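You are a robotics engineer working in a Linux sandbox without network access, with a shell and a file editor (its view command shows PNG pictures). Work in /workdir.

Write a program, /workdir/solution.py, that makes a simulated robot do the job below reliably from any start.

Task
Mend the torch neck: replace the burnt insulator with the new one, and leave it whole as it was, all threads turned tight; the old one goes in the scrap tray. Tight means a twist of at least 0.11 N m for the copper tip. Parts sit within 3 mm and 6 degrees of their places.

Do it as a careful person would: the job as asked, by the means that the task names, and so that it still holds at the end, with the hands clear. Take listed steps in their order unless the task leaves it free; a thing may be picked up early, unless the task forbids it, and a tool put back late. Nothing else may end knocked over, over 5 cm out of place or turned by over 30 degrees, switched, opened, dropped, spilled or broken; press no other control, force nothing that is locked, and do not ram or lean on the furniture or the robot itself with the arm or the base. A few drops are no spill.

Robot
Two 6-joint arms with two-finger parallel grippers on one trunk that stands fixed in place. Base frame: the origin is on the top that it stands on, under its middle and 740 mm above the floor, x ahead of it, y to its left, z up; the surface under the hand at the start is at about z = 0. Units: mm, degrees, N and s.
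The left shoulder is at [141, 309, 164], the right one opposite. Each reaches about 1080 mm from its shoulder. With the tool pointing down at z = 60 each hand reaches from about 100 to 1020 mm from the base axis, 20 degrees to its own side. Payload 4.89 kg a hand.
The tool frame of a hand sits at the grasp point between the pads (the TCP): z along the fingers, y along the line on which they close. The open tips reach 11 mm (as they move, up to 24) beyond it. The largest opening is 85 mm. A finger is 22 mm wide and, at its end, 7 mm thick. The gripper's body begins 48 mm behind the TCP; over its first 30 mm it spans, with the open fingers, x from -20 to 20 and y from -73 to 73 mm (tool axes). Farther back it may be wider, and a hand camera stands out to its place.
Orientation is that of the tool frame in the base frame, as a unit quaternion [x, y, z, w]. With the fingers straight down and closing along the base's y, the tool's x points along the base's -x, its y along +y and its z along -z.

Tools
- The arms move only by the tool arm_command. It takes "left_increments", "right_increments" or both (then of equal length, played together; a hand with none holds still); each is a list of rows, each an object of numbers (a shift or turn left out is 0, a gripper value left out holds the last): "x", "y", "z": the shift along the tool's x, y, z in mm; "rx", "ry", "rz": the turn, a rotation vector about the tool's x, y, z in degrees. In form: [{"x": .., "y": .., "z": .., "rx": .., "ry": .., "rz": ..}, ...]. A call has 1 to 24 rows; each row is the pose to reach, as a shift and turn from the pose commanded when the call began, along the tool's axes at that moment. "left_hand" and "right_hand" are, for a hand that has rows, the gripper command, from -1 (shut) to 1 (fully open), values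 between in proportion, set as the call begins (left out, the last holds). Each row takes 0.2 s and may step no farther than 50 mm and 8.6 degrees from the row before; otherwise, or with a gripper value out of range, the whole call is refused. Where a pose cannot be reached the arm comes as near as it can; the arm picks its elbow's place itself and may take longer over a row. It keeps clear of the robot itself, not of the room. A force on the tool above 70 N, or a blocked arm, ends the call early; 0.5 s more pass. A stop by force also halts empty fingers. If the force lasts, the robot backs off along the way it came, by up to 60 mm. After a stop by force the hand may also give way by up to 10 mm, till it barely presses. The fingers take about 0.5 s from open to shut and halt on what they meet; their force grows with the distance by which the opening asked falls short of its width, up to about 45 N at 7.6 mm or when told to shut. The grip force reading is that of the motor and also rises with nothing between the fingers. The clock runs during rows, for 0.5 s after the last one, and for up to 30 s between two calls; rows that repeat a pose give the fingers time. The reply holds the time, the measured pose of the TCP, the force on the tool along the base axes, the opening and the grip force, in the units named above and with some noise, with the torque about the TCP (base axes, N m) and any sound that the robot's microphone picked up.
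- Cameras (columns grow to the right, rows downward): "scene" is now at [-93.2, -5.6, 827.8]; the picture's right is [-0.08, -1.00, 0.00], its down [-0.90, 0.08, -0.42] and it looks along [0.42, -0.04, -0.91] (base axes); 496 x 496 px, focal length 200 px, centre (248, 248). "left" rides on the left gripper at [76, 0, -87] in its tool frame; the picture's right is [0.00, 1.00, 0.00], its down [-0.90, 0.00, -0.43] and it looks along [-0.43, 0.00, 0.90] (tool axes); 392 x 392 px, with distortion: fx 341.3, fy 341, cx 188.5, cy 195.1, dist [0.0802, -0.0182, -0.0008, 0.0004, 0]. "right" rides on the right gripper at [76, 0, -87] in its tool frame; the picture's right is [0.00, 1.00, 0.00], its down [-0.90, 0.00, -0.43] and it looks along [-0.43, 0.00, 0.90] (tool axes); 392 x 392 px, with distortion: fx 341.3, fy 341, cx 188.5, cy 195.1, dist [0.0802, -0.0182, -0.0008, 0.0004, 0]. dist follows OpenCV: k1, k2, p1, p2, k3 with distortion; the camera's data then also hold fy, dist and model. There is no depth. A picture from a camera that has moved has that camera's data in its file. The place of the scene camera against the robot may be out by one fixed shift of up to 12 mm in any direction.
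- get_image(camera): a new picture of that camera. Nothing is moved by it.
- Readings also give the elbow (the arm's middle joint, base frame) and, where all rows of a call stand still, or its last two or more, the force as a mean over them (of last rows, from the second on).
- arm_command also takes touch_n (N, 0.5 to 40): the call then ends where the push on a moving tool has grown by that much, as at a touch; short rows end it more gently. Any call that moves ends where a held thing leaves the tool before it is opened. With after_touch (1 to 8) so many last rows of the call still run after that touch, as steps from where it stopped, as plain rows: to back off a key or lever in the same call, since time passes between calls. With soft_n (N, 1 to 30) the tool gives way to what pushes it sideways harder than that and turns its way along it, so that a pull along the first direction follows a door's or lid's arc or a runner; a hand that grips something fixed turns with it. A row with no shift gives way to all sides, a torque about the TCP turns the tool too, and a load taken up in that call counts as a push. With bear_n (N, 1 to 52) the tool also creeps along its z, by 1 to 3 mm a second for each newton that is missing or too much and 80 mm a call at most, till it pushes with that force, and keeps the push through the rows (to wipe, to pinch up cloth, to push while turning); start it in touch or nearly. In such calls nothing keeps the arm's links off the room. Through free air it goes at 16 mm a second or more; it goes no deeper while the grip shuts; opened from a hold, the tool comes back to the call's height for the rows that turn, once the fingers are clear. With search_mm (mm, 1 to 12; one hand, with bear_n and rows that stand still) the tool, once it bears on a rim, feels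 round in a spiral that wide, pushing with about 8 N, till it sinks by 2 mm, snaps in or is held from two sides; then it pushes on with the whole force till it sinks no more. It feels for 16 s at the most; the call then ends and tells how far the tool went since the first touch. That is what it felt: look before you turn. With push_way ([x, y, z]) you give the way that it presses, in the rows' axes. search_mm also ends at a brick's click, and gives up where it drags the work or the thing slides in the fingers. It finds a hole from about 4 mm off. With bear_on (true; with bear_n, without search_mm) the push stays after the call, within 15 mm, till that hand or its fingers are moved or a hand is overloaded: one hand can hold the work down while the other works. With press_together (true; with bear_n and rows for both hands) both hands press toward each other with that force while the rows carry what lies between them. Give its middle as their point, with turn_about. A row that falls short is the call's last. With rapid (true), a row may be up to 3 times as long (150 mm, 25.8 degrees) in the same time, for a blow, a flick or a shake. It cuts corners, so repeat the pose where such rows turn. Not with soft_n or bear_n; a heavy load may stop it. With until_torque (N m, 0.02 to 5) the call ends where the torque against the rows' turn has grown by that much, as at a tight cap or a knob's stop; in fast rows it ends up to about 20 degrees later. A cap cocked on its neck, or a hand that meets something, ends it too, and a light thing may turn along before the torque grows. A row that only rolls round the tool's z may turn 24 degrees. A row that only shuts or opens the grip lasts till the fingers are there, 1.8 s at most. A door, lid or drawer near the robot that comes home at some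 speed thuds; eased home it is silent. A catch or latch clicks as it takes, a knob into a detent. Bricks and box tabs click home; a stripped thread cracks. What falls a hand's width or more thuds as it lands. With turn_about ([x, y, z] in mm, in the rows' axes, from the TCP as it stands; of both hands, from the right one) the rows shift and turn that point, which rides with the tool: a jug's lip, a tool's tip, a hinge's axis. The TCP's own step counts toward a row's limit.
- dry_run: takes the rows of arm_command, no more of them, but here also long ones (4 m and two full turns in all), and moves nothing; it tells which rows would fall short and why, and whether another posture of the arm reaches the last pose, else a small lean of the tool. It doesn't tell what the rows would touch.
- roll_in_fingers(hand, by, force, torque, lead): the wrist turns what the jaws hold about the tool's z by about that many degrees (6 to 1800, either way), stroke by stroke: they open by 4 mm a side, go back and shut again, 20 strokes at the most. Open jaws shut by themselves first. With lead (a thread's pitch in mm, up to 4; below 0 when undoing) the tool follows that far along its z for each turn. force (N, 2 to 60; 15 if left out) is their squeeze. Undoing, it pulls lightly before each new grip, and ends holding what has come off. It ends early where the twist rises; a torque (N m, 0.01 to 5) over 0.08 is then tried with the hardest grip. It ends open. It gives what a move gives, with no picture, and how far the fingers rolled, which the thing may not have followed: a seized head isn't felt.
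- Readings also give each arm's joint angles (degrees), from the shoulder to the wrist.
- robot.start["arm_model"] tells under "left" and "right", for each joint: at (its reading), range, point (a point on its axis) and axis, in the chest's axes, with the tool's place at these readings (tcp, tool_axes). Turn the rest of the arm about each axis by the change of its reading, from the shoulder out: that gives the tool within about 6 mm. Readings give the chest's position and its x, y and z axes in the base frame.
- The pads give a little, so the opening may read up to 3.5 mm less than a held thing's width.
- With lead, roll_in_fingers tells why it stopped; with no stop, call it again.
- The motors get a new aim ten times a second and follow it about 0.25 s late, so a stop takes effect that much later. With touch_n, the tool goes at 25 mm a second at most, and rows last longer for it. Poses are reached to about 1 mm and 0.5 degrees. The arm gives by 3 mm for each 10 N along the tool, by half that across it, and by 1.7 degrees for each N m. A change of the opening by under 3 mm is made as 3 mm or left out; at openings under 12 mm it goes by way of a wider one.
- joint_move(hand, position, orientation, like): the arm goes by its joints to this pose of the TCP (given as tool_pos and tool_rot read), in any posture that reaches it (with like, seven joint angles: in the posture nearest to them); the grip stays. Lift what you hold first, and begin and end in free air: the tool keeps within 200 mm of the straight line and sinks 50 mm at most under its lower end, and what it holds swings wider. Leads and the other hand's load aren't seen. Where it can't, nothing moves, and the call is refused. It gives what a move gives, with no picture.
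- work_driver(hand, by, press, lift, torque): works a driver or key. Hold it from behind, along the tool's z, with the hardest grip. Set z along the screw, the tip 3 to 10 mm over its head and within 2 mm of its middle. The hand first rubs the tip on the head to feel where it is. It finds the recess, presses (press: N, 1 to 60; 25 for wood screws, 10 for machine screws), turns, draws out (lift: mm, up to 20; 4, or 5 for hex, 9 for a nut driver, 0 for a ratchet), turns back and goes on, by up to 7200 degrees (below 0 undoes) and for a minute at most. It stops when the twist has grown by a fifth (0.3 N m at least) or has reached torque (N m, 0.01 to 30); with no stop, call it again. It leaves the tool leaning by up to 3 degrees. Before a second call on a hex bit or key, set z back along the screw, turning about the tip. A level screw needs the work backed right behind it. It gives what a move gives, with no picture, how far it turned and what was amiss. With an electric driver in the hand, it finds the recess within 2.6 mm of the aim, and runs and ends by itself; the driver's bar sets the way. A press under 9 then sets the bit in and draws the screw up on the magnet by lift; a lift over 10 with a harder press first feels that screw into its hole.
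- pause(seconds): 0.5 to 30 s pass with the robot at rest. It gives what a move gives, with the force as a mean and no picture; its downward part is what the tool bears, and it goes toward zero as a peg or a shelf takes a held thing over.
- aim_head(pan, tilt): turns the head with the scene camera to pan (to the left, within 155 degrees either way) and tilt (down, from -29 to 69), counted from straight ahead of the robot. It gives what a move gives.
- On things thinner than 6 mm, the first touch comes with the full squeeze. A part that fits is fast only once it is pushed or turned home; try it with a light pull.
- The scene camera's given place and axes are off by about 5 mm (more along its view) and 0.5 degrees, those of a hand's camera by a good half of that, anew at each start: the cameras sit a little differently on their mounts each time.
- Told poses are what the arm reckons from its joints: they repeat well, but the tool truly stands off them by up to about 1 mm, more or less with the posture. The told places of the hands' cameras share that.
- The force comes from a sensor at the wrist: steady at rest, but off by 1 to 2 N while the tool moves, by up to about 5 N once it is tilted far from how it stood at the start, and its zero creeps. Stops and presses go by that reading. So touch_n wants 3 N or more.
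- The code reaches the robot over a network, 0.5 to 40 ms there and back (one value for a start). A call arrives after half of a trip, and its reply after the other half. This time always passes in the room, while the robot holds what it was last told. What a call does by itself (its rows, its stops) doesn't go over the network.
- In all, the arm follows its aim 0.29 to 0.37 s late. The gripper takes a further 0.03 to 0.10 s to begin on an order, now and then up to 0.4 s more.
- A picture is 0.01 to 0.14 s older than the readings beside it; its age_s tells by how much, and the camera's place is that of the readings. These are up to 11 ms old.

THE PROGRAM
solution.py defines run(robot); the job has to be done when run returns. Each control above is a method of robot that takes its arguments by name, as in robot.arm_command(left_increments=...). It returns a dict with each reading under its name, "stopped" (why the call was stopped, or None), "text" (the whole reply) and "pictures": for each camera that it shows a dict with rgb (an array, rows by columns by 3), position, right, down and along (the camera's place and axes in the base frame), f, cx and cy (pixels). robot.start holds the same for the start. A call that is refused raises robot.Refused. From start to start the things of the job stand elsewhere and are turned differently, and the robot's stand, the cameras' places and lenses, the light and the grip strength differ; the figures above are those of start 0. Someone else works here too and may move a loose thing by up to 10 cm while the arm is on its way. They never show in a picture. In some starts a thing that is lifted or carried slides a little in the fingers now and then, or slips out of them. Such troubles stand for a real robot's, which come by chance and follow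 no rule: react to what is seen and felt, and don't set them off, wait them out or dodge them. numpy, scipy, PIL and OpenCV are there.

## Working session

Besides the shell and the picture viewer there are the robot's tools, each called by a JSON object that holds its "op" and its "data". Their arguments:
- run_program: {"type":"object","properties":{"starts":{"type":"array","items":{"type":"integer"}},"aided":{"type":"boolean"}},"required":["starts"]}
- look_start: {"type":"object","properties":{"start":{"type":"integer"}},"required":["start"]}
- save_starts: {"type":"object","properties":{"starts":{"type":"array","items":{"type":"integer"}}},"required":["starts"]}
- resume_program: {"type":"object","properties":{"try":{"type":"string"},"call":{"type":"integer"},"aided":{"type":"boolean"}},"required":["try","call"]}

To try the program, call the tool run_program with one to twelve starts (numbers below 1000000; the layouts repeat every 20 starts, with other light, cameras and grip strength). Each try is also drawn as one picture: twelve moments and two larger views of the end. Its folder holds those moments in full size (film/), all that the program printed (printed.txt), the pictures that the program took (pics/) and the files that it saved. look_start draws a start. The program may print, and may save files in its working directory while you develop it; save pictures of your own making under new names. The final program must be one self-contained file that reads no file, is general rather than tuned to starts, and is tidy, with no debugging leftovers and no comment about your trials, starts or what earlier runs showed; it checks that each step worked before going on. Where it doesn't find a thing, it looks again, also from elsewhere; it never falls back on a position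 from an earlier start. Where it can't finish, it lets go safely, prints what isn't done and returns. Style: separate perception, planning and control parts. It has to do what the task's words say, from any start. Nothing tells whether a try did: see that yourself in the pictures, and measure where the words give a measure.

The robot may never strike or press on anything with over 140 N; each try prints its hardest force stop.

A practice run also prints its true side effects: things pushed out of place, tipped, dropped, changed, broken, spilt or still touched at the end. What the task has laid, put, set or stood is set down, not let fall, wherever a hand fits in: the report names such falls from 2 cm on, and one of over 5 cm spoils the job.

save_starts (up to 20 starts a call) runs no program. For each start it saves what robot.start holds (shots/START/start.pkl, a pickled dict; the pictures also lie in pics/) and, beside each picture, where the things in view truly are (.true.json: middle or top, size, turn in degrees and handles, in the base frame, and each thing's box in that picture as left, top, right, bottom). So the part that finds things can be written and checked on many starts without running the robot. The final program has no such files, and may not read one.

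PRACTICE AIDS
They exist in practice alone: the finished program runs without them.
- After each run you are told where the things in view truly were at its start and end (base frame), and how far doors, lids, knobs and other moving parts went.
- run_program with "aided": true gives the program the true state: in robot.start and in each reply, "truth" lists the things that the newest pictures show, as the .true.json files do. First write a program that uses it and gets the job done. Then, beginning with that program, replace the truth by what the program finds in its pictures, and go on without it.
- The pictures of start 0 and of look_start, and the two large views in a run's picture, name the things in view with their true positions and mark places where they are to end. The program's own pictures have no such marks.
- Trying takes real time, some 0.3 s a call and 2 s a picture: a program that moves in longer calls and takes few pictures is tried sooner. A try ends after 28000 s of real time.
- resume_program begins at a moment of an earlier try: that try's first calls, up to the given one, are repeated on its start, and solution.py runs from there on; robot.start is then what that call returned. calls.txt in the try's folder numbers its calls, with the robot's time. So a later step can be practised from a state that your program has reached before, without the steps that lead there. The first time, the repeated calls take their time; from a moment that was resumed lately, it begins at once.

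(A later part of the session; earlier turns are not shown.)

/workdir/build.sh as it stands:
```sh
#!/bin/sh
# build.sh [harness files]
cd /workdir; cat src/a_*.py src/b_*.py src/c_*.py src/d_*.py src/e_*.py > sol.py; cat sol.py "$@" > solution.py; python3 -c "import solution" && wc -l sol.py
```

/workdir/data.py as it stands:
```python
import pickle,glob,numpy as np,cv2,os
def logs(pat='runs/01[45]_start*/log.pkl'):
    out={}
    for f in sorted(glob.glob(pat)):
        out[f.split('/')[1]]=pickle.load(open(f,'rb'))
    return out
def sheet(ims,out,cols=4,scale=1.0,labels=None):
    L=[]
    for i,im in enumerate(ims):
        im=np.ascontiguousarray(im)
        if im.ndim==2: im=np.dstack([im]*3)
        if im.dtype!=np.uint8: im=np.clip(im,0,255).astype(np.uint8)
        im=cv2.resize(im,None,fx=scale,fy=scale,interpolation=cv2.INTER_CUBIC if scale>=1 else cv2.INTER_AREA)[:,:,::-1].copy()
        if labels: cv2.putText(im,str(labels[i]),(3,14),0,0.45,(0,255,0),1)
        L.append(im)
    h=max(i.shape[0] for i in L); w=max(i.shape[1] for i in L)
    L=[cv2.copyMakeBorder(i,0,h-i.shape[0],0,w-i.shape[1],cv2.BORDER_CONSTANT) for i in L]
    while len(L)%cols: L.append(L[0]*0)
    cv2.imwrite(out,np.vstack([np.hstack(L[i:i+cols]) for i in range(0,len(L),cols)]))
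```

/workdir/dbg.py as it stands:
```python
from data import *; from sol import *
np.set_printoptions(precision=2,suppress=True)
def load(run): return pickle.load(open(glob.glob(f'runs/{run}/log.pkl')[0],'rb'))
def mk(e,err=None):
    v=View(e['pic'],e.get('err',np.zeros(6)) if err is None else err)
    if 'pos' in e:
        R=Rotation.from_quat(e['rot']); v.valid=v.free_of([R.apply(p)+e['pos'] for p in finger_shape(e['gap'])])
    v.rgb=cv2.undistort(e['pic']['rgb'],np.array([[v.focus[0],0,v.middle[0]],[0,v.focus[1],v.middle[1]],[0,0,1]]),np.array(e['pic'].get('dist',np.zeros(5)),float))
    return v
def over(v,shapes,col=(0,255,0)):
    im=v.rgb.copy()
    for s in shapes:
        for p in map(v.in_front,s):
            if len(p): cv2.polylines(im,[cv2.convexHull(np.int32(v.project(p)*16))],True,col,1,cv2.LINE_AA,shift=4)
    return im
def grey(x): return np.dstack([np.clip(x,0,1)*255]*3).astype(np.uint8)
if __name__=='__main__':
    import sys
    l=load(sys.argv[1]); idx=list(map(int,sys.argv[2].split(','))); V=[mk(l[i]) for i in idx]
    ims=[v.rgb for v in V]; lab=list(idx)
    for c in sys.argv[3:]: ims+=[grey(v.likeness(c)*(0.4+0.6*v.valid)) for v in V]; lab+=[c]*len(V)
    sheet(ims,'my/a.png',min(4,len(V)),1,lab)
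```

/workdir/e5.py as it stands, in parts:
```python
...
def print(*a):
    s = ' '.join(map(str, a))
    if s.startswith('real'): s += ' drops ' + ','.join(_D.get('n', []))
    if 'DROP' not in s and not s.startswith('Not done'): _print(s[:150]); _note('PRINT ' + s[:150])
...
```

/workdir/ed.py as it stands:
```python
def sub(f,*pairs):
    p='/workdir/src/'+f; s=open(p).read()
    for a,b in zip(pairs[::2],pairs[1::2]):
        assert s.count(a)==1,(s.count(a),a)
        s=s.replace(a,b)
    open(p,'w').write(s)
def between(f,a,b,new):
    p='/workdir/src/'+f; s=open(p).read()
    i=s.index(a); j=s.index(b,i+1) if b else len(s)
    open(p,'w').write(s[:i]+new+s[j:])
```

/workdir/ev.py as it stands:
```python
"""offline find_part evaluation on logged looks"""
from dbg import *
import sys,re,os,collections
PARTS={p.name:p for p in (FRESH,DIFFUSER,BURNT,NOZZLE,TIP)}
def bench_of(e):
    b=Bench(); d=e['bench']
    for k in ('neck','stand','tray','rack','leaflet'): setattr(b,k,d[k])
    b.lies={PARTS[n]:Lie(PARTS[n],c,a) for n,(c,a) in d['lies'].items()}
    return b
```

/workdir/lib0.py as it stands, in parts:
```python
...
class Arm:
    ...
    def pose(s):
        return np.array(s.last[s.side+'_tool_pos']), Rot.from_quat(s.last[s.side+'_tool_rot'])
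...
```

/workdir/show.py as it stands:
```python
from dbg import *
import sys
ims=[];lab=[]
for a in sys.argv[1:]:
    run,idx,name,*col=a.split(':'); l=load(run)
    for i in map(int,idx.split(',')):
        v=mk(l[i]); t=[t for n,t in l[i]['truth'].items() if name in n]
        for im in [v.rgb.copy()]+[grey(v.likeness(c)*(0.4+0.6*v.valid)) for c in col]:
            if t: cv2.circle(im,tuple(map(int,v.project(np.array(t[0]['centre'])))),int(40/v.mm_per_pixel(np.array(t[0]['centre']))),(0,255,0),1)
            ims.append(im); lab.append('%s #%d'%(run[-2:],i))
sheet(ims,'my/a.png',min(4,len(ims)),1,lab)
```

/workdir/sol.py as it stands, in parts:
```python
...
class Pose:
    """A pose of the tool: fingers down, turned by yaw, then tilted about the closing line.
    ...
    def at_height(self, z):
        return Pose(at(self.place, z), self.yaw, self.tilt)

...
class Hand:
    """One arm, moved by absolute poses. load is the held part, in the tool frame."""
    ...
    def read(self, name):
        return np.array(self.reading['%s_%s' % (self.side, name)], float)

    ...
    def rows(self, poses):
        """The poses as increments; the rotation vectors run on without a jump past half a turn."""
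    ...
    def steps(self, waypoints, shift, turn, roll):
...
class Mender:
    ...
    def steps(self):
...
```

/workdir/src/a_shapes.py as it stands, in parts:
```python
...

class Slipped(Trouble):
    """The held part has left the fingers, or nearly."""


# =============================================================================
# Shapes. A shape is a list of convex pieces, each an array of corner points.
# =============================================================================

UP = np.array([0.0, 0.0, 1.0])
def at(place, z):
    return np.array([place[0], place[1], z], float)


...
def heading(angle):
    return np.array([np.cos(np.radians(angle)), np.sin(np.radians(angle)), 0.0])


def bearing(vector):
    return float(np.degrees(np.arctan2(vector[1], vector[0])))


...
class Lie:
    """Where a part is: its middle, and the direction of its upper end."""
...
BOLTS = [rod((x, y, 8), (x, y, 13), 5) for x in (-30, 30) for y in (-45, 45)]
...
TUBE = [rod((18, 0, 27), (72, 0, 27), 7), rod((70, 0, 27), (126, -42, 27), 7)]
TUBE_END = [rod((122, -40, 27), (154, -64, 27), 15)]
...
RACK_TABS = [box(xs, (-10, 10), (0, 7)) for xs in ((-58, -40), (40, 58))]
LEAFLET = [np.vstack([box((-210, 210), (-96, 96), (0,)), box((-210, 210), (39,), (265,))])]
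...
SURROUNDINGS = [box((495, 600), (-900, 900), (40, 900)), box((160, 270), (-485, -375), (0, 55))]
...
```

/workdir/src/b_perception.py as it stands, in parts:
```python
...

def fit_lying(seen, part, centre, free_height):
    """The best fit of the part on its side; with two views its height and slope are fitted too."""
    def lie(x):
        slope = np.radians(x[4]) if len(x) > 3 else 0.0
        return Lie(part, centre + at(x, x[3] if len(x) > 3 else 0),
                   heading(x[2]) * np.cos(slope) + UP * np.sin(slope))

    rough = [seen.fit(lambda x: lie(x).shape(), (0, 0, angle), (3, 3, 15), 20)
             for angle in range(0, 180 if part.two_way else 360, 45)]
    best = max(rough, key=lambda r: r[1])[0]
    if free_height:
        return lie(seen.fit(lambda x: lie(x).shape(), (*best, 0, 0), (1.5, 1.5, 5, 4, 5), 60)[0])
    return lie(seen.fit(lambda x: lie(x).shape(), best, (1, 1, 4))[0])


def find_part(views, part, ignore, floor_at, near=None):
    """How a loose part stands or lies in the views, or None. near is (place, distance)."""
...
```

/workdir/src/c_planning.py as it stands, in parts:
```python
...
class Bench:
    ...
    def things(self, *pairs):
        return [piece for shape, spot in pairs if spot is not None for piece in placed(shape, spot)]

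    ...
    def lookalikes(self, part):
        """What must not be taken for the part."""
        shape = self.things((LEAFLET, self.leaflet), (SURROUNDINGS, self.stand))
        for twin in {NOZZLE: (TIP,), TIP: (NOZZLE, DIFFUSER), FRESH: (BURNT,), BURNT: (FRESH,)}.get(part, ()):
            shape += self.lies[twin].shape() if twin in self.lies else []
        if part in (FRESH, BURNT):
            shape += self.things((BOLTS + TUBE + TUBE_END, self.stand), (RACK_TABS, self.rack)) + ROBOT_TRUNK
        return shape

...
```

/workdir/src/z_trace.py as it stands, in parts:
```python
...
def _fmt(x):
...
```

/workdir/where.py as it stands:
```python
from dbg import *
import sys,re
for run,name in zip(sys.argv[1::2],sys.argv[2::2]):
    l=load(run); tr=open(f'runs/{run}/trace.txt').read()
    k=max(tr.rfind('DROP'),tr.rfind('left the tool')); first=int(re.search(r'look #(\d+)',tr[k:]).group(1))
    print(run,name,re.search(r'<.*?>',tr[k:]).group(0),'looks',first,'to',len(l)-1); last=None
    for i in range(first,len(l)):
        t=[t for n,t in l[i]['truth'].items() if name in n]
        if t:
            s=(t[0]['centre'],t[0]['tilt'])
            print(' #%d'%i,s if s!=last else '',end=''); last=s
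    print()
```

```bash
cd /workdir && cat > src/x_short.py <<'E'
def _m(robot):
    h=Hand(robot,'right'); _S['hand']=h
    print(_fmt(h.pose), h.read('joint angles'), h.read('elbow'))
    goal=Pose(np.array([330.,-105,320]),h.pose.yaw)
    way=[h.pose.at_height(320),goal]
    poses=h.steps(way,45,8,22)+[goal]*2
    print(robot.dry_run(right_increments=h.rows(poses))['text'][:400])
    r=robot.arm_command(right_increments=h.rows(poses)); h.reading=r
    print('|'.join(l for l in r['text'].split('\n') if not l.startswith(('left','chest','head','truth')))[:900])
    r=robot.arm_command(right_increments=[{}]*5); h.reading=r
    print('|'.join(l for l in r['text'].split('\n') if not l.startswith(('left','chest','head','truth')))[:900])
_main=_m
E
./build.sh src/z_trace.py src/x_short.py
```

```text
1626 sol.py
```

{"op": "resume_program", "data": {"try": "042_start11", "call": 341, "aided": true}}

```text
start 11: the program ran to its end; ended at 497 s after 3 calls; force stops 0; side effects: none; picture: runs/043_start11/film.png
truly, at the start (base frame, mm): new insulator middle [252.0, 12.0, 8.0], turned -52.0 degrees; copper nozzle middle [155.0, 95.0, 109.0], turned -90.0 degrees; neck scrap top [172.0, -95.0, 4.0], turned 93.0 degrees; leaflet middle [416.0, 356.0, 133.0], turned -76.0 degrees
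truly, at the end (base frame, mm): copper nozzle middle [255.0, 160.0, 35.0], turned -92.0 degrees; burnt insulator middle [171.0, -96.0, 12.0], turned 13.0 degrees; neck scrap top [172.0, -95.0, 4.0], turned 93.0 degrees; scrap tray middle [172.0, -95.0, 14.0], turned 93.0 degrees; ball valve lever middle [376.0, -348.0, 48.0], turned to 0.0 degrees (shut 90.0, open 0.0); ball valve middle [370.0, -335.0, 22.0], turned -65.0 degrees
truly, parts that move: ball valve lever turns from 90 (shut) to 0 (open) degrees: 0 at the start, 0 to 0 on the way, 0 at the end
<[255.  160.4 116.3] y93 t0> [ 58.8  22.1   0.   98.6 120.8  90.  -34. ] [ 136.9 -280.1  558.1]
every row is in reach
time: 495.4|right_tool_pos: [329.8, -104.0, 320.9]|right_tool_rot: [0.724, -0.69, 0.002, 0.002]|right_force: [0.0, 0.4, -1.3]|right_mean force: [0.21, -0.76, -1.04]|right_wrist_torque: [-0.06, 0.01, 0.01]|right_finger_gap: 54.0|right_gripper_force: 0.0|right_joint angles: [30.9, -13.2, 0.0, 105.4, 92.0, 90.3, -61.9]|right_elbow: [-26.8, -464.1, 577.8]|right joints allow a turn about the tool's z of: [230.0, -110.0]
time: 497.1|right_tool_pos: [329.9, -103.9, 320.9]|right_tool_rot: [0.724, -0.69, 0.002, 0.002]|right_force: [0.1, 0.4, -0.7]|right_mean force: [0.01, 0.26, -0.94]|right_wrist_torque: [-0.05, 0.02, 0.01]|right_finger_gap: 54.0|right_gripper_force: 0.0|right_joint angles: [30.9, -13.2, 0.0, 105.4, 92.0, 90.3, -61.9]|right_elbow: [-26.8, -464.1, 577.8]|right joints allow a turn about the tool's z of: [230.0, -110.0]
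real 4 sim 497
```

```bash
cd /workdir && grep -v "stops so far" runs/042_start13/trace.txt | sed -n '98,400p' | grep -v "find_part.*None\|look #\|search\|holds_fast" | sed 's/  */ /g; s/copper //; s/ insulator//' | cut -c1-150 | head -70; python3 where.py 042_start20 diffuser
```

```text
 190.4 PRINT Trying again, since the right arm was held up: stopped in row 2 (right hand): the force on the tool passed its limit at 75 N (the reading
 190.4 hands_clear()
 194.1 retrieve_with_left(tip)
 201.9 sight(tip)
 233.2 find_on_neck(tip,[305.5 144.7]) -> <tip [305.5 144.7 127.5] up> err [ 0.5 -0.3 0.5] tilt 0 yaw -150.0
 238.5 find_on_neck(tip,[305.5 144.7]) -> <tip [305.5 144.7 125.5] up> err [ 0.5 -0.3 -1.5] tilt 0 yaw -150.0
 238.5 sight -> <tip [305.5 144.7 125.5] up> 
 238.5 unscrew(<tip [305.5 144.7 125.5] up>)
 240.6 take(<tip [305.5 144.7 125.5] up>,G<[305.5 144.7 138.5] y-177 t0> w15 g25)
 248.2 feel_down(138.50,5) -> False at [301.5 144.2 136.1] F [0. 0.2 0.6] Tz 0.00 gap 24.8 gf 0
 250.3 grip(<tip [305.5 144.7 125.5] up>,15) -> True at [305.7 145.4 136.1] F [0.4 4.5 1.3] Tz 0.01 gap 14.8 gf 47
 250.3 take -> True 
 256.4 unscrew -> True 
 256.4 park(tip)
 256.4 free_placing([305.5 144.7]) -> G<[315.1 24.8 30.6] y120 t0> w15 g35 
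 256.4 set_down(G<[315.1 24.8 30.6] y120 t0> w15 g35)
 267.7 feel_down(-19.40) -> True at [315.2 24.6 27.5] F [ 1. -0.2 1.4] Tz 0.00 gap 14.8 gf 47
 270.2 find_again(<tip [315. 24.8 20. ] up>) -> <tip [316.6 23.3 20. ] up> err [0.6 0.3 0. ] tilt 0 yaw 15.0
 270.2 park -> True 
 270.2 hands_clear()
 280.4 sight(tip)
 286.6 find_part(tip,([315. 24.8 20. ],130)) -> <tip [314.9 22.3 20. ] up> err [-1.1 -0.7 0. ] tilt 0 yaw 15.0
 286.6 sight -> <tip [314.9 22.3 20. ] up> 
 286.6 take(<tip [314.9 22.3 20. ] up>,G<[314.9 22.3 33. ] y-15 t0> w15 g35)
 292.3 feel_down(33.00,5) -> False at [313.7 23. 33.7] F [0. 0.6 0.6] Tz -0.01 gap 35.5 gf 0
 294.4 find_again(<tip [314.9 22.3 20. ] up>) -> <tip [314.7 22.6 20. ] up> err [-1.3 -0.4 0. ] tilt 0 yaw 15.0
 295.5 grip(<tip [314.9 22.3 20. ] up>,15) -> True at [314.2 22.9 33.5] F [0.6 0.3 0.4] Tz 0.01 gap 14.8 gf 47
 295.5 take -> True 
 295.5 park(tip)
 295.5 free_placing([305.5 144.7]) -> G<[314.4 25.4 33.5] y-30 t0> w15 g35 
 295.5 set_down(G<[314.4 25.4 33.5] y-30 t0> w15 g35)
 302.8 feel_down(-16.48) -> True at [314.1 25.2 33.6] F [ 0.2 -0.1 1. ] Tz 0.03 gap 14.8 gf 46
 305.4 find_again(<tip [314.8 24.8 20. ] up>) -> <tip [315. 23.6 20. ] up> err [-0. -0.4 0. ] tilt 0 yaw 1.0
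 305.4 park -> True 
 305.4 bring(gas diffuser)
 305.4 lift_off(<diffuser [305.5 144.7 99. ] up>)
 305.4 take(<diffuser [305.5 144.7 99. ] up>,G<[305.5 144.7 116. ] y-30 t0> w19 g39)
 311.6 feel_down(116.00,5) -> False at [304.6 145.4 115.4] F [0.3 0. 0.2] Tz 0.02 gap 39.6 gf 0
 315.0 grip(<diffuser [305.5 144.7 99. ] up>,19) -> True at [305.3 145.6 115.3] F [ 0.6 -0.6 0.5] Tz 0.00 gap 18.9 gf 47
 315.0 take -> True 
 317.3 lift_off -> True 
 317.3 park(gas diffuser)
 317.3 free_placing([305.5 144.7]) -> G<[254.5 25.3 25.4] y-30 t0> w19 g39 
 317.3 set_down(G<[254.5 25.3 25.4] y-30 t0> w19 g39)
 323.4 DROP gas diffuser at <[263.2 45.1 75.4] y-30 t0>
 326.3 hands_clear()
 326.3 free_placing([252.6 26.5 119.8],0.00) -> G<[255. 25. 38.6] y-30 t0> w25 g45 
 326.3 set_down(G<[255. 25. 38.6] y-30 t0> w25 g45)
 333.2 feel_down(-11.37) -> True at [255.1 25.5 42.9] F [ 0.2 -0.5 1.4] Tz 0.01 gap 24.8 gf 0
 339.2 sight(gas diffuser)
 343.9 find_part(gas diffuser,([255.2 25.4 9. ],130)) -> <diffuser [203.2 -21.3 9.5] lying -179 slope 0> err [ 1.2 0.7 -0.5] tilt 90 yaw -91.0
 350.9 find_part(gas diffuser,([203.2 -21.3 9.5],130)) -> <diffuser [202.1 -22.8 9.3] lying -1 slope 1> err [ 0.1 -0.8 -0.7] tilt 90 yaw -91.0
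 350.9 sight -> <diffuser [202.1 -22.8 9.3] lying -1 slope 1> 
 350.9 stand_up(<diffuser [202.1 -22.8 9.3] lying -1 slope 1>)
 350.9 take(<diffuser [202.1 -22.8 9.5] lying -1 slope 0>,G<[218.3 -23. 28.4] y179 t-35> w19 g39)
 358.4 feel_down(28.35,5) -> False at [216.9 -22.3 28.4] F [-0.3 -0.4 0.7] Tz 0.02 gap 38.8 gf 0
 361.6 grip(<diffuser [202.1 -22.8 9.5] lying -1 slope 0>,19) -> True at [218. -23.4 28.2] F [-0.7 -0.6 1. ] Tz 0.00 gap 18.4 gf 47
 361.6 take -> True 
 361.6 free_placing([202.1 -22.8 9.3],55) -> G<[204.3 -36.1 25. ] y-60 t55> w18 g38 
 361.6 set_down(G<[204.3 -36.1 25. ] y-60 t55> w18 g38)
 367.8 TROUBLE the gas diffuser slipped
 367.8 PRINT Trying again, since the gas diffuser slipped.
 370.7 sight(gas diffuser)
 375.3 find_part(gas diffuser) -> <diffuser [330. 73.8 9.5] lying 139 slope 0> err [-2. -2.2 0.5] tilt 90 yaw -131.0
 382.5 find_part(gas diffuser,([330. 73.8 9.5],130)) -> <diffuser [331.7 75.2 9.3] lying 139 slope 1> err [-0.3 -0.8 0.3] tilt 90 yaw -131.0
 382.5 sight -> <diffuser [331.7 75.2 9.3] lying 139 slope 1> 
 382.5 stand_up(<diffuser [331.7 75.2 9.3] lying 139 slope 1>)
 382.5 take(<diffuser [331.7 75.2 9.3] lying 139 slope 1>,G<[324.8 67.3 27.5] y49 t-30> w18 g38)
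 389.5 feel_down(27.53,5) -> True at [324.7 67. 28.7] F [ 0.2 -1.3 -0.3] Tz 0.02 gap 38.1 gf 0
 393.5 grip(<diffuser [331.7 75.2 9.3] lying 139 slope 1>,18) -> True at [325.3 67.7 29.6] F [ 0.4 -1.2 -0.7] Tz 0.05 gap 18.0 gf 47
042_start20 diffuser <[235.  153.   88.1] y90 t0> looks 20 to 305
 #20 ([252.0, 136.0, 9.0], 90) #21  #22  #25  #26  #27  #29  #30  #31  #34  #35  #36  #37  #41  #45  #48  #49  #50  #51  #52  #53  #54  #55  #56  #57  #58  #59  #61  #64  #65  #66  #68  #70  #77  #78  #79  #94  #100  #101  #102  #104  #105  #107  #111  #112  #113  #118  #128  #129  #130  #131  #132  #134  #135  #136  #137  #138  #139  #140  #141  #142  #143  #144  #145  #146  #147  #148  #151  #152  #153  #155  #156  #157  #160  #161  #162  #164  #166  #173  #174  #175  #190  #196  #197  #198  #200  #201  #202  #203  #205  #209  #214  #224  #225  #227  #228  #229  #231  #232  #233  #235  #237  #238  #240  #242  #249  #250  #251  #252  #253  #254  #255  #256  #257  #259  #260  #261  #263  #264  #265  #266  #267  #268  #269  #270  #271  #272  #273  #274  #276  #278  #280  #281  #283  #285  #292  #293  #294 
```

```bash
cd /workdir && grep -n "DROP\|TROUBLE\|PRINT\|bring(" runs/042_start20/trace.txt | sed 's/  */ /g' | cut -c1-200; python3 - <<'E'
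import pickle
l=pickle.load(open('runs/042_start20/log.pkl','rb'))
print(l[8]['bench'])
print(len(l))
E
```

```text
16: 30.4 bring(copper nozzle)
27: 45.5 DROP copper nozzle at <[155.7 145.1 202.6] y0 t0>
56: 100.6 bring(copper tip)
73: 177.1 DROP copper tip at <[254.8 205. 83. ] y180 t0>
123: 272.9 bring(gas diffuser)
133: 291.1 DROP gas diffuser at <[235. 153. 88.1] y90 t0>
282: 698.0 PRINT Trying again, since the gas diffuser was not found within reach.
358: 934.1 PRINT The left hand gives up, since the gas diffuser was not found within reach.
501:1331.2 PRINT Trying again, since the gas diffuser was not found within reach.
577:1564.9 PRINT The left hand gives up, since the gas diffuser was not found within reach.
755:2088.0 PRINT Stopped at taking off the diffuser: the gas diffuser was not found within reach.
{'neck': array([155.66328142, 145.13676326]), 'stand': array([155.66328142, 145.13676326,   0.625     ]), 'tray': array([172.33542718, -89.58716474, -11.5625601 ]), 'rack': array([251.64276009, 335.82804694,  89.75989263]), 'leaflet': array([510.73126948, 316.85851964, 268.21625043]), 'lies': {'burnt insulator': (array([155.66328142, 145.13676326,  82.        ]), array([0., 0., 1.])), 'gas diffuser': (array([155.66328142, 145.13676326,  99.        ]), array([0., 0., 1.])), 'copper tip': (array([155.66328142, 145.13676326, 121.        ]), array([0., 0., 1.])), 'new insulator': (array([251.93643798,  42.72501992,   8.        ]), array([0., 0., 1.]))}}
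306
```

```bash
cd /workdir && sed -n 133,175p runs/042_start20/trace.txt | sed 's/  */ /g; s/copper //; s/ insulator//' | cut -c1-170; python3 show.py 042_start20:20,21,22,25:diffuser:pink; grep -v "stops so far" runs/042_start13/trace.txt | grep -n "TROUBLE\|PRINT\|DROP" | cut -c1-200
```

```text
 291.1 DROP gas diffuser at <[235. 153. 88.1] y90 t0>
 294.0 hands_clear()
 294.0 free_placing([242. 153. 121.],0.00) -> G<[315. 160. 38.6] y90 t0> w25 g45 
 294.0 set_down(G<[315. 160. 38.6] y90 t0> w25 g45)
 301.0 feel_down(-11.40) -> True at [314.7 159.8 24.2] F [ 0.3 -0.3 1.2] Tz 0.03 gap 24.8 gf 0
 307.4 sight(gas diffuser)
 312.6 look #20 <[314.7 159.8 64. ] y90 t0>
 312.6 find_part(gas diffuser,([314.7 159.8 9. ],130)) -> None 
 317.7 look #21 <[314.7 159.8 250. ] y0 t0>
 317.7 find_part(gas diffuser) -> None 
 321.5 look #22 <[314.7 159.8 250. ] y180 t0>
 321.5 find_part(gas diffuser) -> <diffuser [-42.3 -44.1 9.5] lying 86 slope 0> err [-294.3 -180.1 0.5] tilt 90 yaw -125.0
 326.1 look #23 <[ 10.8 -97.1 139.4] y135 t-30>
 330.5 look #24 <[ -79.8 -109.1 139.4] y60 t-30>
 330.5 find_part(gas diffuser,([-42.3 -44.1 9.5],130)) -> None 
 341.4 look #25 <[245.7 250. 380. ] y0 t0>
 341.4 find_part(gas diffuser) -> None 
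 344.6 look #26 <[245.7 -20. 380. ] y0 t0>
 344.6 find_part(gas diffuser) -> None 
 348.2 look #27 <[ 35.7 250. 380. ] y0 t0>
 348.2 find_part(gas diffuser) -> None 
 352.2 look #28 <[455.7 250. 380. ] y0 t0>
 352.2 find_part(gas diffuser) -> None 
 359.4 look #29 <[405.7 250. 380. ] y180 t0>
 359.4 find_part(gas diffuser) -> <diffuser [253.1 138.7 9.5] lying 145 slope 0> err [1.1 2.7 0.5] tilt 90 yaw -125.0
 370.5 look #30 <[253.1 138.7 159.5] y-105 t0>
 373.6 look #31 <[264.1 179.7 83.1] y-105 t-30>
 373.6 find_part(gas diffuser,([253.1 138.7 9.5],130)) -> None 
 380.3 look #32 <[ 35.7 -20. 380. ] y0 t0>
 380.3 find_part(gas diffuser) -> None 
 384.3 look #33 <[455.7 -20. 380. ] y0 t0>
 384.3 find_part(gas diffuser) -> None 
 391.5 look #34 <[405.7 -20. 380. ] y180 t0>
 391.5 find_part(gas diffuser) -> None 
 395.1 look #35 <[195.7 250. 380. ] y180 t0>
 395.1 find_part(gas diffuser) -> None 
 399.6 look #36 <[325.7 170. 380. ] y90 t0>
 399.6 find_part(gas diffuser) -> None 
 404.0 look #37 <[195.7 -20. 380. ] y180 t0>
 404.0 find_part(gas diffuser) -> None 
 411.2 look #38 <[-174.3 250. 380. ] y0 t0>
 411.2 find_part(gas diffuser) -> None 
 416.2 look #39 <[ 325.7 -100. 380. ] y90 t0>
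52:  56.0   DROP copper nozzle at <[305.4 144.3 178.9] y180 t0>
98: 190.4  PRINT Trying again, since the right arm was held up: stopped in row 2 (right hand): the force on the tool passed its limit at 75 N (the readings are from af
161: 323.4    DROP gas diffuser at <[263.2  45.1  75.4] y-30 t0>
180: 367.8    TROUBLE the gas diffuser slipped
181: 367.8  PRINT Trying again, since the gas diffuser slipped.
276: 535.0   DROP gas diffuser at <[288.4 105.1 146. ] y-90 t0>
316: 614.1   DROP copper tip at <[314.7  23.4  81. ] y0 t0>
352: 738.0   DROP copper nozzle at <[221.7 123.1 104. ] y90 t0>
357: 756.1   TROUBLE the right arm was held up: it fell short
358: 756.1  PRINT Trying again, since the right arm was held up: it fell short.
360: 758.2   TROUBLE the right arm was held up: it fell short
361: 758.2  PRINT Trying again, since the right arm was held up: it fell short.
363: 760.2   TROUBLE the right arm was held up: it fell short
364: 760.2 PRINT Stopped at pushing the nozzle on: the right arm was held up: it fell short.
366: 762.3  TROUBLE the right arm was held up: it fell short
367: 762.3 PRINT The hand could not be raised: the right arm was held up: it fell short.
```

View /workdir/my/a.png

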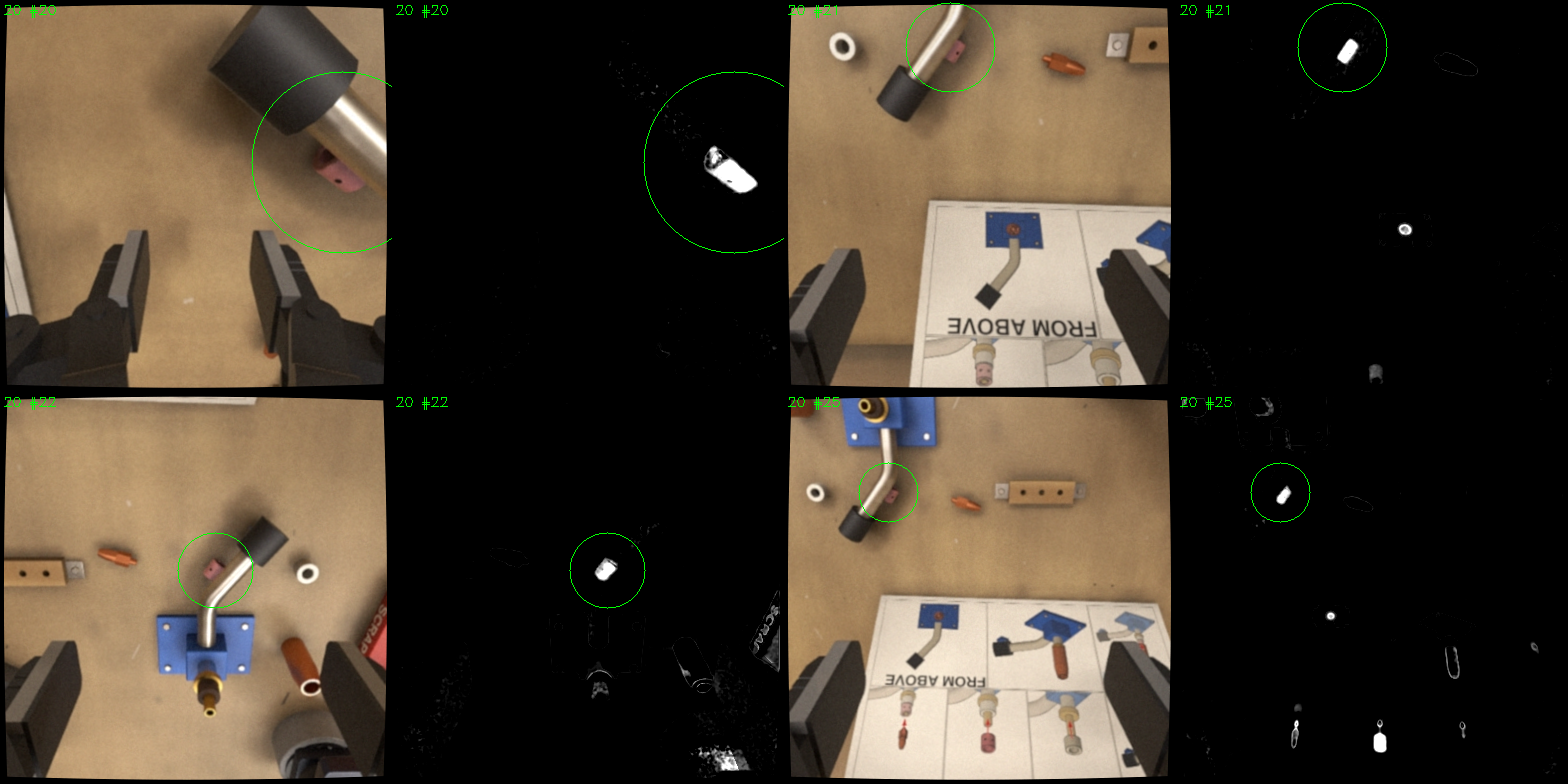

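```bash
cd /workdir && cat dbg.py | head -40; cat t10.py | head -30; python3 show.py 042_start10:30,31,32,33:tip:copper
```

```text
from data import *; from sol import *
np.set_printoptions(precision=2,suppress=True)
def load(run): return pickle.load(open(glob.glob(f'runs/{run}/log.pkl')[0],'rb'))
def mk(e,err=None):
    v=View(e['pic'],e.get('err',np.zeros(6)) if err is None else err)
    if 'pos' in e:
        R=Rotation.from_quat(e['rot']); v.valid=v.free_of([R.apply(p)+e['pos'] for p in finger_shape(e['gap'])])
    v.rgb=cv2.undistort(e['pic']['rgb'],np.array([[v.focus[0],0,v.middle[0]],[0,v.focus[1],v.middle[1]],[0,0,1]]),np.array(e['pic'].get('dist',np.zeros(5)),float))
    return v
def over(v,shapes,col=(0,255,0)):
    im=v.rgb.copy()
    for s in shapes:
        for p in map(v.in_front,s):
            if len(p): cv2.polylines(im,[cv2.convexHull(np.int32(v.project(p)*16))],True,col,1,cv2.LINE_AA,shift=4)
    return im
def grey(x): return np.dstack([np.clip(x,0,1)*255]*3).astype(np.uint8)
if __name__=='__main__':
    import sys
    l=load(sys.argv[1]); idx=list(map(int,sys.argv[2].split(','))); V=[mk(l[i]) for i in idx]
    ims=[v.rgb for v in V]; lab=list(idx)
    for c in sys.argv[3:]: ims+=[grey(v.likeness(c)*(0.4+0.6*v.valid)) for v in V]; lab+=[c]*len(V)
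    sheet(ims,'my/a.png',min(4,len(V)),1,lab)
import re,glob,collections
num=r'[-\d.]+'
for f in sorted(glob.glob('runs/0[12]*/trace.txt')):
    L=open(f).read().split('\n'); part=None; exp=None; out=[]
    for i,x in enumerate(L):
        m=re.search(r'grip\(<(\w+) .*-> True.*gap (%s)'%num,x)
        if m: part,g0=m.group(1),float(m.group(2))
        m=re.search(r'set_down\(G<\[ *(%s) +(%s) +(%s) *\] y\S+ t(\S+)>'%(num,num,num),x)
        if m: exp=float(m.group(3)); kind='set'+('T' if m.group(4) not in('0','-0') else '')
        if 'slide_on(' in x: exp=100 if 'new' in x else 116; kind='slide'
        if 'screw_in(' in x: exp=141; kind='screw'
        if 'push_on(' in x: exp=138.5; kind='push'
        if 'put_in_tray(' in x: exp=30; kind='tray'
        m=re.search(r'feel_down\(.*-> (\w+) at \[ *(%s) +(%s) +(%s) *\].*gap (%s)'%(num,num,num,num),x)
        if m and exp is not None:
            d=float(m.group(4))-exp; dg=float(m.group(5))-g0
            if abs(d)>2.5 or abs(dg)>0.8: out.append('%s %s %+.0f g%+.1f'%(part,kind,d,dg))
            exp=None
        if 'DROP ' in x: exp=None
        if 'left the tool' in x and '!!' in x: out.append('LEFT '+part+' '+re.search(r'<\[.*?\]',x).group(0)); exp=None
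        elif 'slipped out' in x and 'PRINT' in x and 'left the tool' not in L[i-1]: out.append('GAP '+part); exp=None
    if out: print(f[5:16],'; '.join(out))
```

View /workdir/my/a.png

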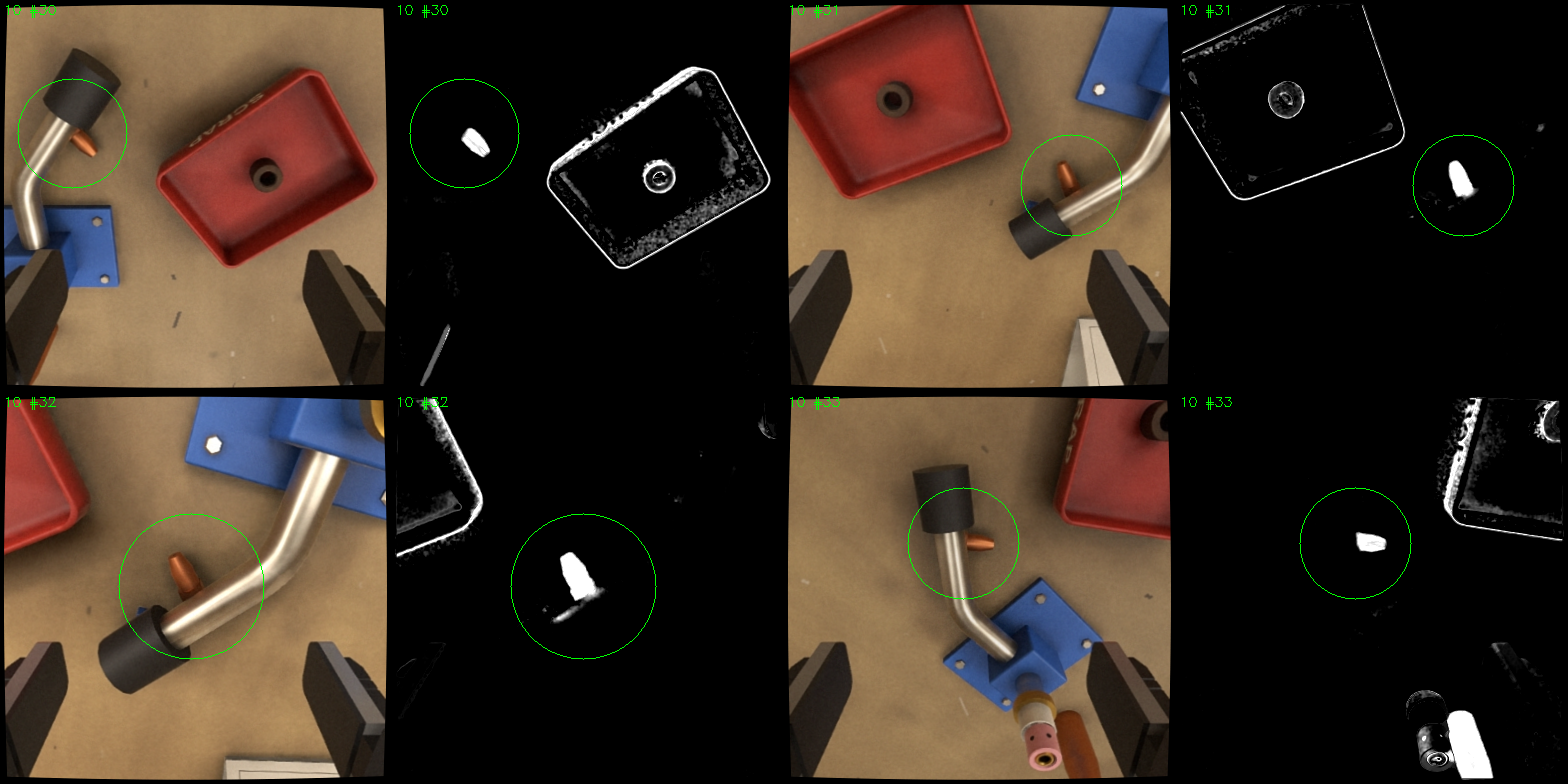

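```bash
cd /workdir && python3 - <<'E'
from ed import *
sub('src/a_shapes.py','''class Slipped(Trouble):
    """The held part has left the fingers, or nearly."""
''','''class Slipped(Trouble):
    """The held part has left the fingers, or nearly."""


class OutOfReach(Trouble):
    """This hand cannot get at the part."""
''')
sub('src/b_perception.py','''def fit_lying(seen, part, centre, free_height):
    """The best fit of the part on its side; with two views its height and slope are fitted too."""
    def lie(x):
        slope = np.radians(x[4]) if len(x) > 3 else 0.0
        return Lie(part, centre + at(x, x[3] if len(x) > 3 else 0),
                   heading(x[2]) * np.cos(slope) + UP * np.sin(slope))
''','''def fit_lying(seen, part, centre, free_height):
    """The best fit of the part on its side; with two views its height and slope are fitted too."""
    def lie(x):
        rise, slope = (x[3], np.radians(x[4])) if len(x) > 3 else (0.0, 0.0)
        lowest = part.length / 3 * abs(np.sin(slope)) + part.width / 2 * np.cos(slope) - 1
        return Lie(part, at(centre + at(x, 0), max(centre[2] + rise, lowest)),
                   heading(x[2]) * np.cos(slope) + UP * np.sin(slope))
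''')
sub('src/c_planning.py','''        """What must not be taken for the part."""
        shape = self.things((LEAFLET, self.leaflet), (SURROUNDINGS, self.stand))
''','''        """What may hide the part or be taken for it."""
        shape = self.things((LEAFLET, self.leaflet), (SURROUNDINGS + TUBE + TUBE_END, self.stand))
''','''(BOLTS + TUBE + TUBE_END, self.stand), (RACK_TABS''','''(BOLTS, self.stand), (RACK_TABS''')
E
./build.sh; cat > t11.py <<'E'
from ev import *
import sys
for a in sys.argv[1:]:
    run,idx,name=a.split(':'); l=load(run); idx=list(map(int,idx.split(',')))
    P=[p for n,p in PARTS.items() if name in n][0]; b=bench_of(l[idx[0]]); b.lies.pop(P,None)
    V=[mk(l[i]) for i in idx]; t=[t for n,t in l[idx[0]]['truth'].items() if name in n][0]
    r=find_part(V,P,b.lookalikes(P),b.floor_at,(np.array(t['centre']),130) if len(V)>1 else None)
    print(a,t['centre'],t['yaw'],r and (r.centre,bearing(r.axis),np.degrees(np.arcsin(r.axis[2]))))
E
python3 t11.py 042_start10:30,31:tip 042_start10:32,33:tip 042_start10:34,35:tip 042_start10:29:tip 042_start10:28:tip 042_start20:20:diffuser 042_start20:21:diffuser 042_start20:22:diffuser 042_start20:25:diffuser 042_start20:30,31:diffuser
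```

```text
1626 sol.py
042_start10:30,31:tip [406.0, 10.0, 7.0] -51.0 (array([402.22,   6.01,   3.76]), -135.09058388737571, np.float64(33.63487524583766))
042_start10:32,33:tip [406.0, 10.0, 7.0] -51.0 (array([404.54,   6.04,   0.17]), -146.15239724298914, np.float64(35.7155801302845))
042_start10:34,35:tip [406.0, 10.0, 7.0] -51.0 (array([403.19,   6.84,   1.77]), -136.98270496642297, np.float64(36.25774349579676))
042_start10:29:tip [406.0, 10.0, 7.0] -51.0 (array([395.94, -72.21,  11.5 ]), 128.07520772841926, np.float64(0.0))
042_start10:28:tip [406.0, 10.0, 7.0] -51.0 None
042_start20:20:diffuser [252.0, 136.0, 9.0] -125.0 None
042_start20:21:diffuser [252.0, 136.0, 9.0] -125.0 None
042_start20:22:diffuser [252.0, 136.0, 9.0] -125.0 (array([-42.28, -44.1 ,   9.5 ]), 85.78348472109535, np.float64(0.0))
042_start20:25:diffuser [252.0, 136.0, 9.0] -125.0 None
042_start20:30,31:diffuser [252.0, 136.0, 9.0] -125.0 NoneTraceback (most recent call last):
  File "<stdin>", line 2, in <module>
  File "/workdir/ed.py", line 2, in sub
    p='/workdir/src/'+f; s=open(p).read()
                           ~~~~^^^
FileNotFoundError: [Errno 2] No such file or directory: '/workdir/src/src/a_shapes.py'
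```

```bash
cd /workdir && cat ed.py; python3 - <<'E'
from ed import *
sub('a_shapes.py','''class Slipped(Trouble):
    """The held part has left the fingers, or nearly."""
''','''class Slipped(Trouble):
    """The held part has left the fingers, or nearly."""


class OutOfReach(Trouble):
    """This hand cannot get at the part."""
''')
sub('b_perception.py','''        slope = np.radians(x[4]) if len(x) > 3 else 0.0
        return Lie(part, centre + at(x, x[3] if len(x) > 3 else 0),
                   heading(x[2]) * np.cos(slope) + UP * np.sin(slope))
''','''        rise, slope = (x[3], np.radians(x[4])) if len(x) > 3 else (0.0, 0.0)
        lowest = part.length / 3 * abs(np.sin(slope)) + part.width / 2 * np.cos(slope) - 1
        return Lie(part, at(centre + at(x, 0), max(centre[2] + rise, lowest)),
                   heading(x[2]) * np.cos(slope) + UP * np.sin(slope))
''')
sub('c_planning.py','''        """What must not be taken for the part."""
        shape = self.things((LEAFLET, self.leaflet), (SURROUNDINGS, self.stand))
''','''        """What may hide the part or be taken for it."""
        shape = self.things((LEAFLET, self.leaflet), (SURROUNDINGS + TUBE + TUBE_END, self.stand))
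''','''(BOLTS + TUBE + TUBE_END, self.stand), (RACK_TABS''','''(BOLTS, self.stand), (RACK_TABS''')
E
./build.sh; python3 t11.py 042_start10:30,31:tip 042_start10:32,33:tip 042_start10:34,35:tip 042_start10:29:tip 042_start10:28:tip 042_start20:20:diffuser 042_start20:21:diffuser 042_start20:22:diffuser 042_start20:25:diffuser 042_start20:30,31:diffuser
```

```text
def sub(f,*pairs):
    p='/workdir/src/'+f; s=open(p).read()
    for a,b in zip(pairs[::2],pairs[1::2]):
        assert s.count(a)==1,(s.count(a),a)
        s=s.replace(a,b)
    open(p,'w').write(s)
def between(f,a,b,new):
    p='/workdir/src/'+f; s=open(p).read()
    i=s.index(a); j=s.index(b,i+1) if b else len(s)
    open(p,'w').write(s[:i]+new+s[j:])
1631 sol.py
042_start10:30,31:tip [406.0, 10.0, 7.0] -51.0 (array([406.28,   9.23,   6.57]), -138.3366136537068, np.float64(-0.3068168137967646))
042_start10:32,33:tip [406.0, 10.0, 7.0] -51.0 (array([406.55,   9.24,   6.54]), -139.14142382567906, np.float64(-0.17256750092750917))
042_start10:34,35:tip [406.0, 10.0, 7.0] -51.0 (array([406.24,   9.26,   6.9 ]), -138.6840564638413, np.float64(0.7279438471556793))
042_start10:29:tip [406.0, 10.0, 7.0] -51.0 (array([395.94, -72.21,  11.5 ]), 128.07520772841926, np.float64(0.0))
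042_start10:28:tip [406.0, 10.0, 7.0] -51.0 (array([406.11,   9.07,   7.5 ]), -138.72130564273746, np.float64(0.0))
042_start20:20:diffuser [252.0, 136.0, 9.0] -125.0 None
042_start20:21:diffuser [252.0, 136.0, 9.0] -125.0 (array([253.27, 137.99,   9.  ]), 0.0, np.float64(90.0))
042_start20:22:diffuser [252.0, 136.0, 9.0] -125.0 (array([252.37, 136.46,   9.5 ]), 147.03194952448948, np.float64(0.0))
042_start20:25:diffuser [252.0, 136.0, 9.0] -125.0 None
042_start20:30,31:diffuser [252.0, 136.0, 9.0] -125.0 (array([252.99, 136.96,  17.67]), 155.90504542169847, np.float64(-10.743751748536678))
```

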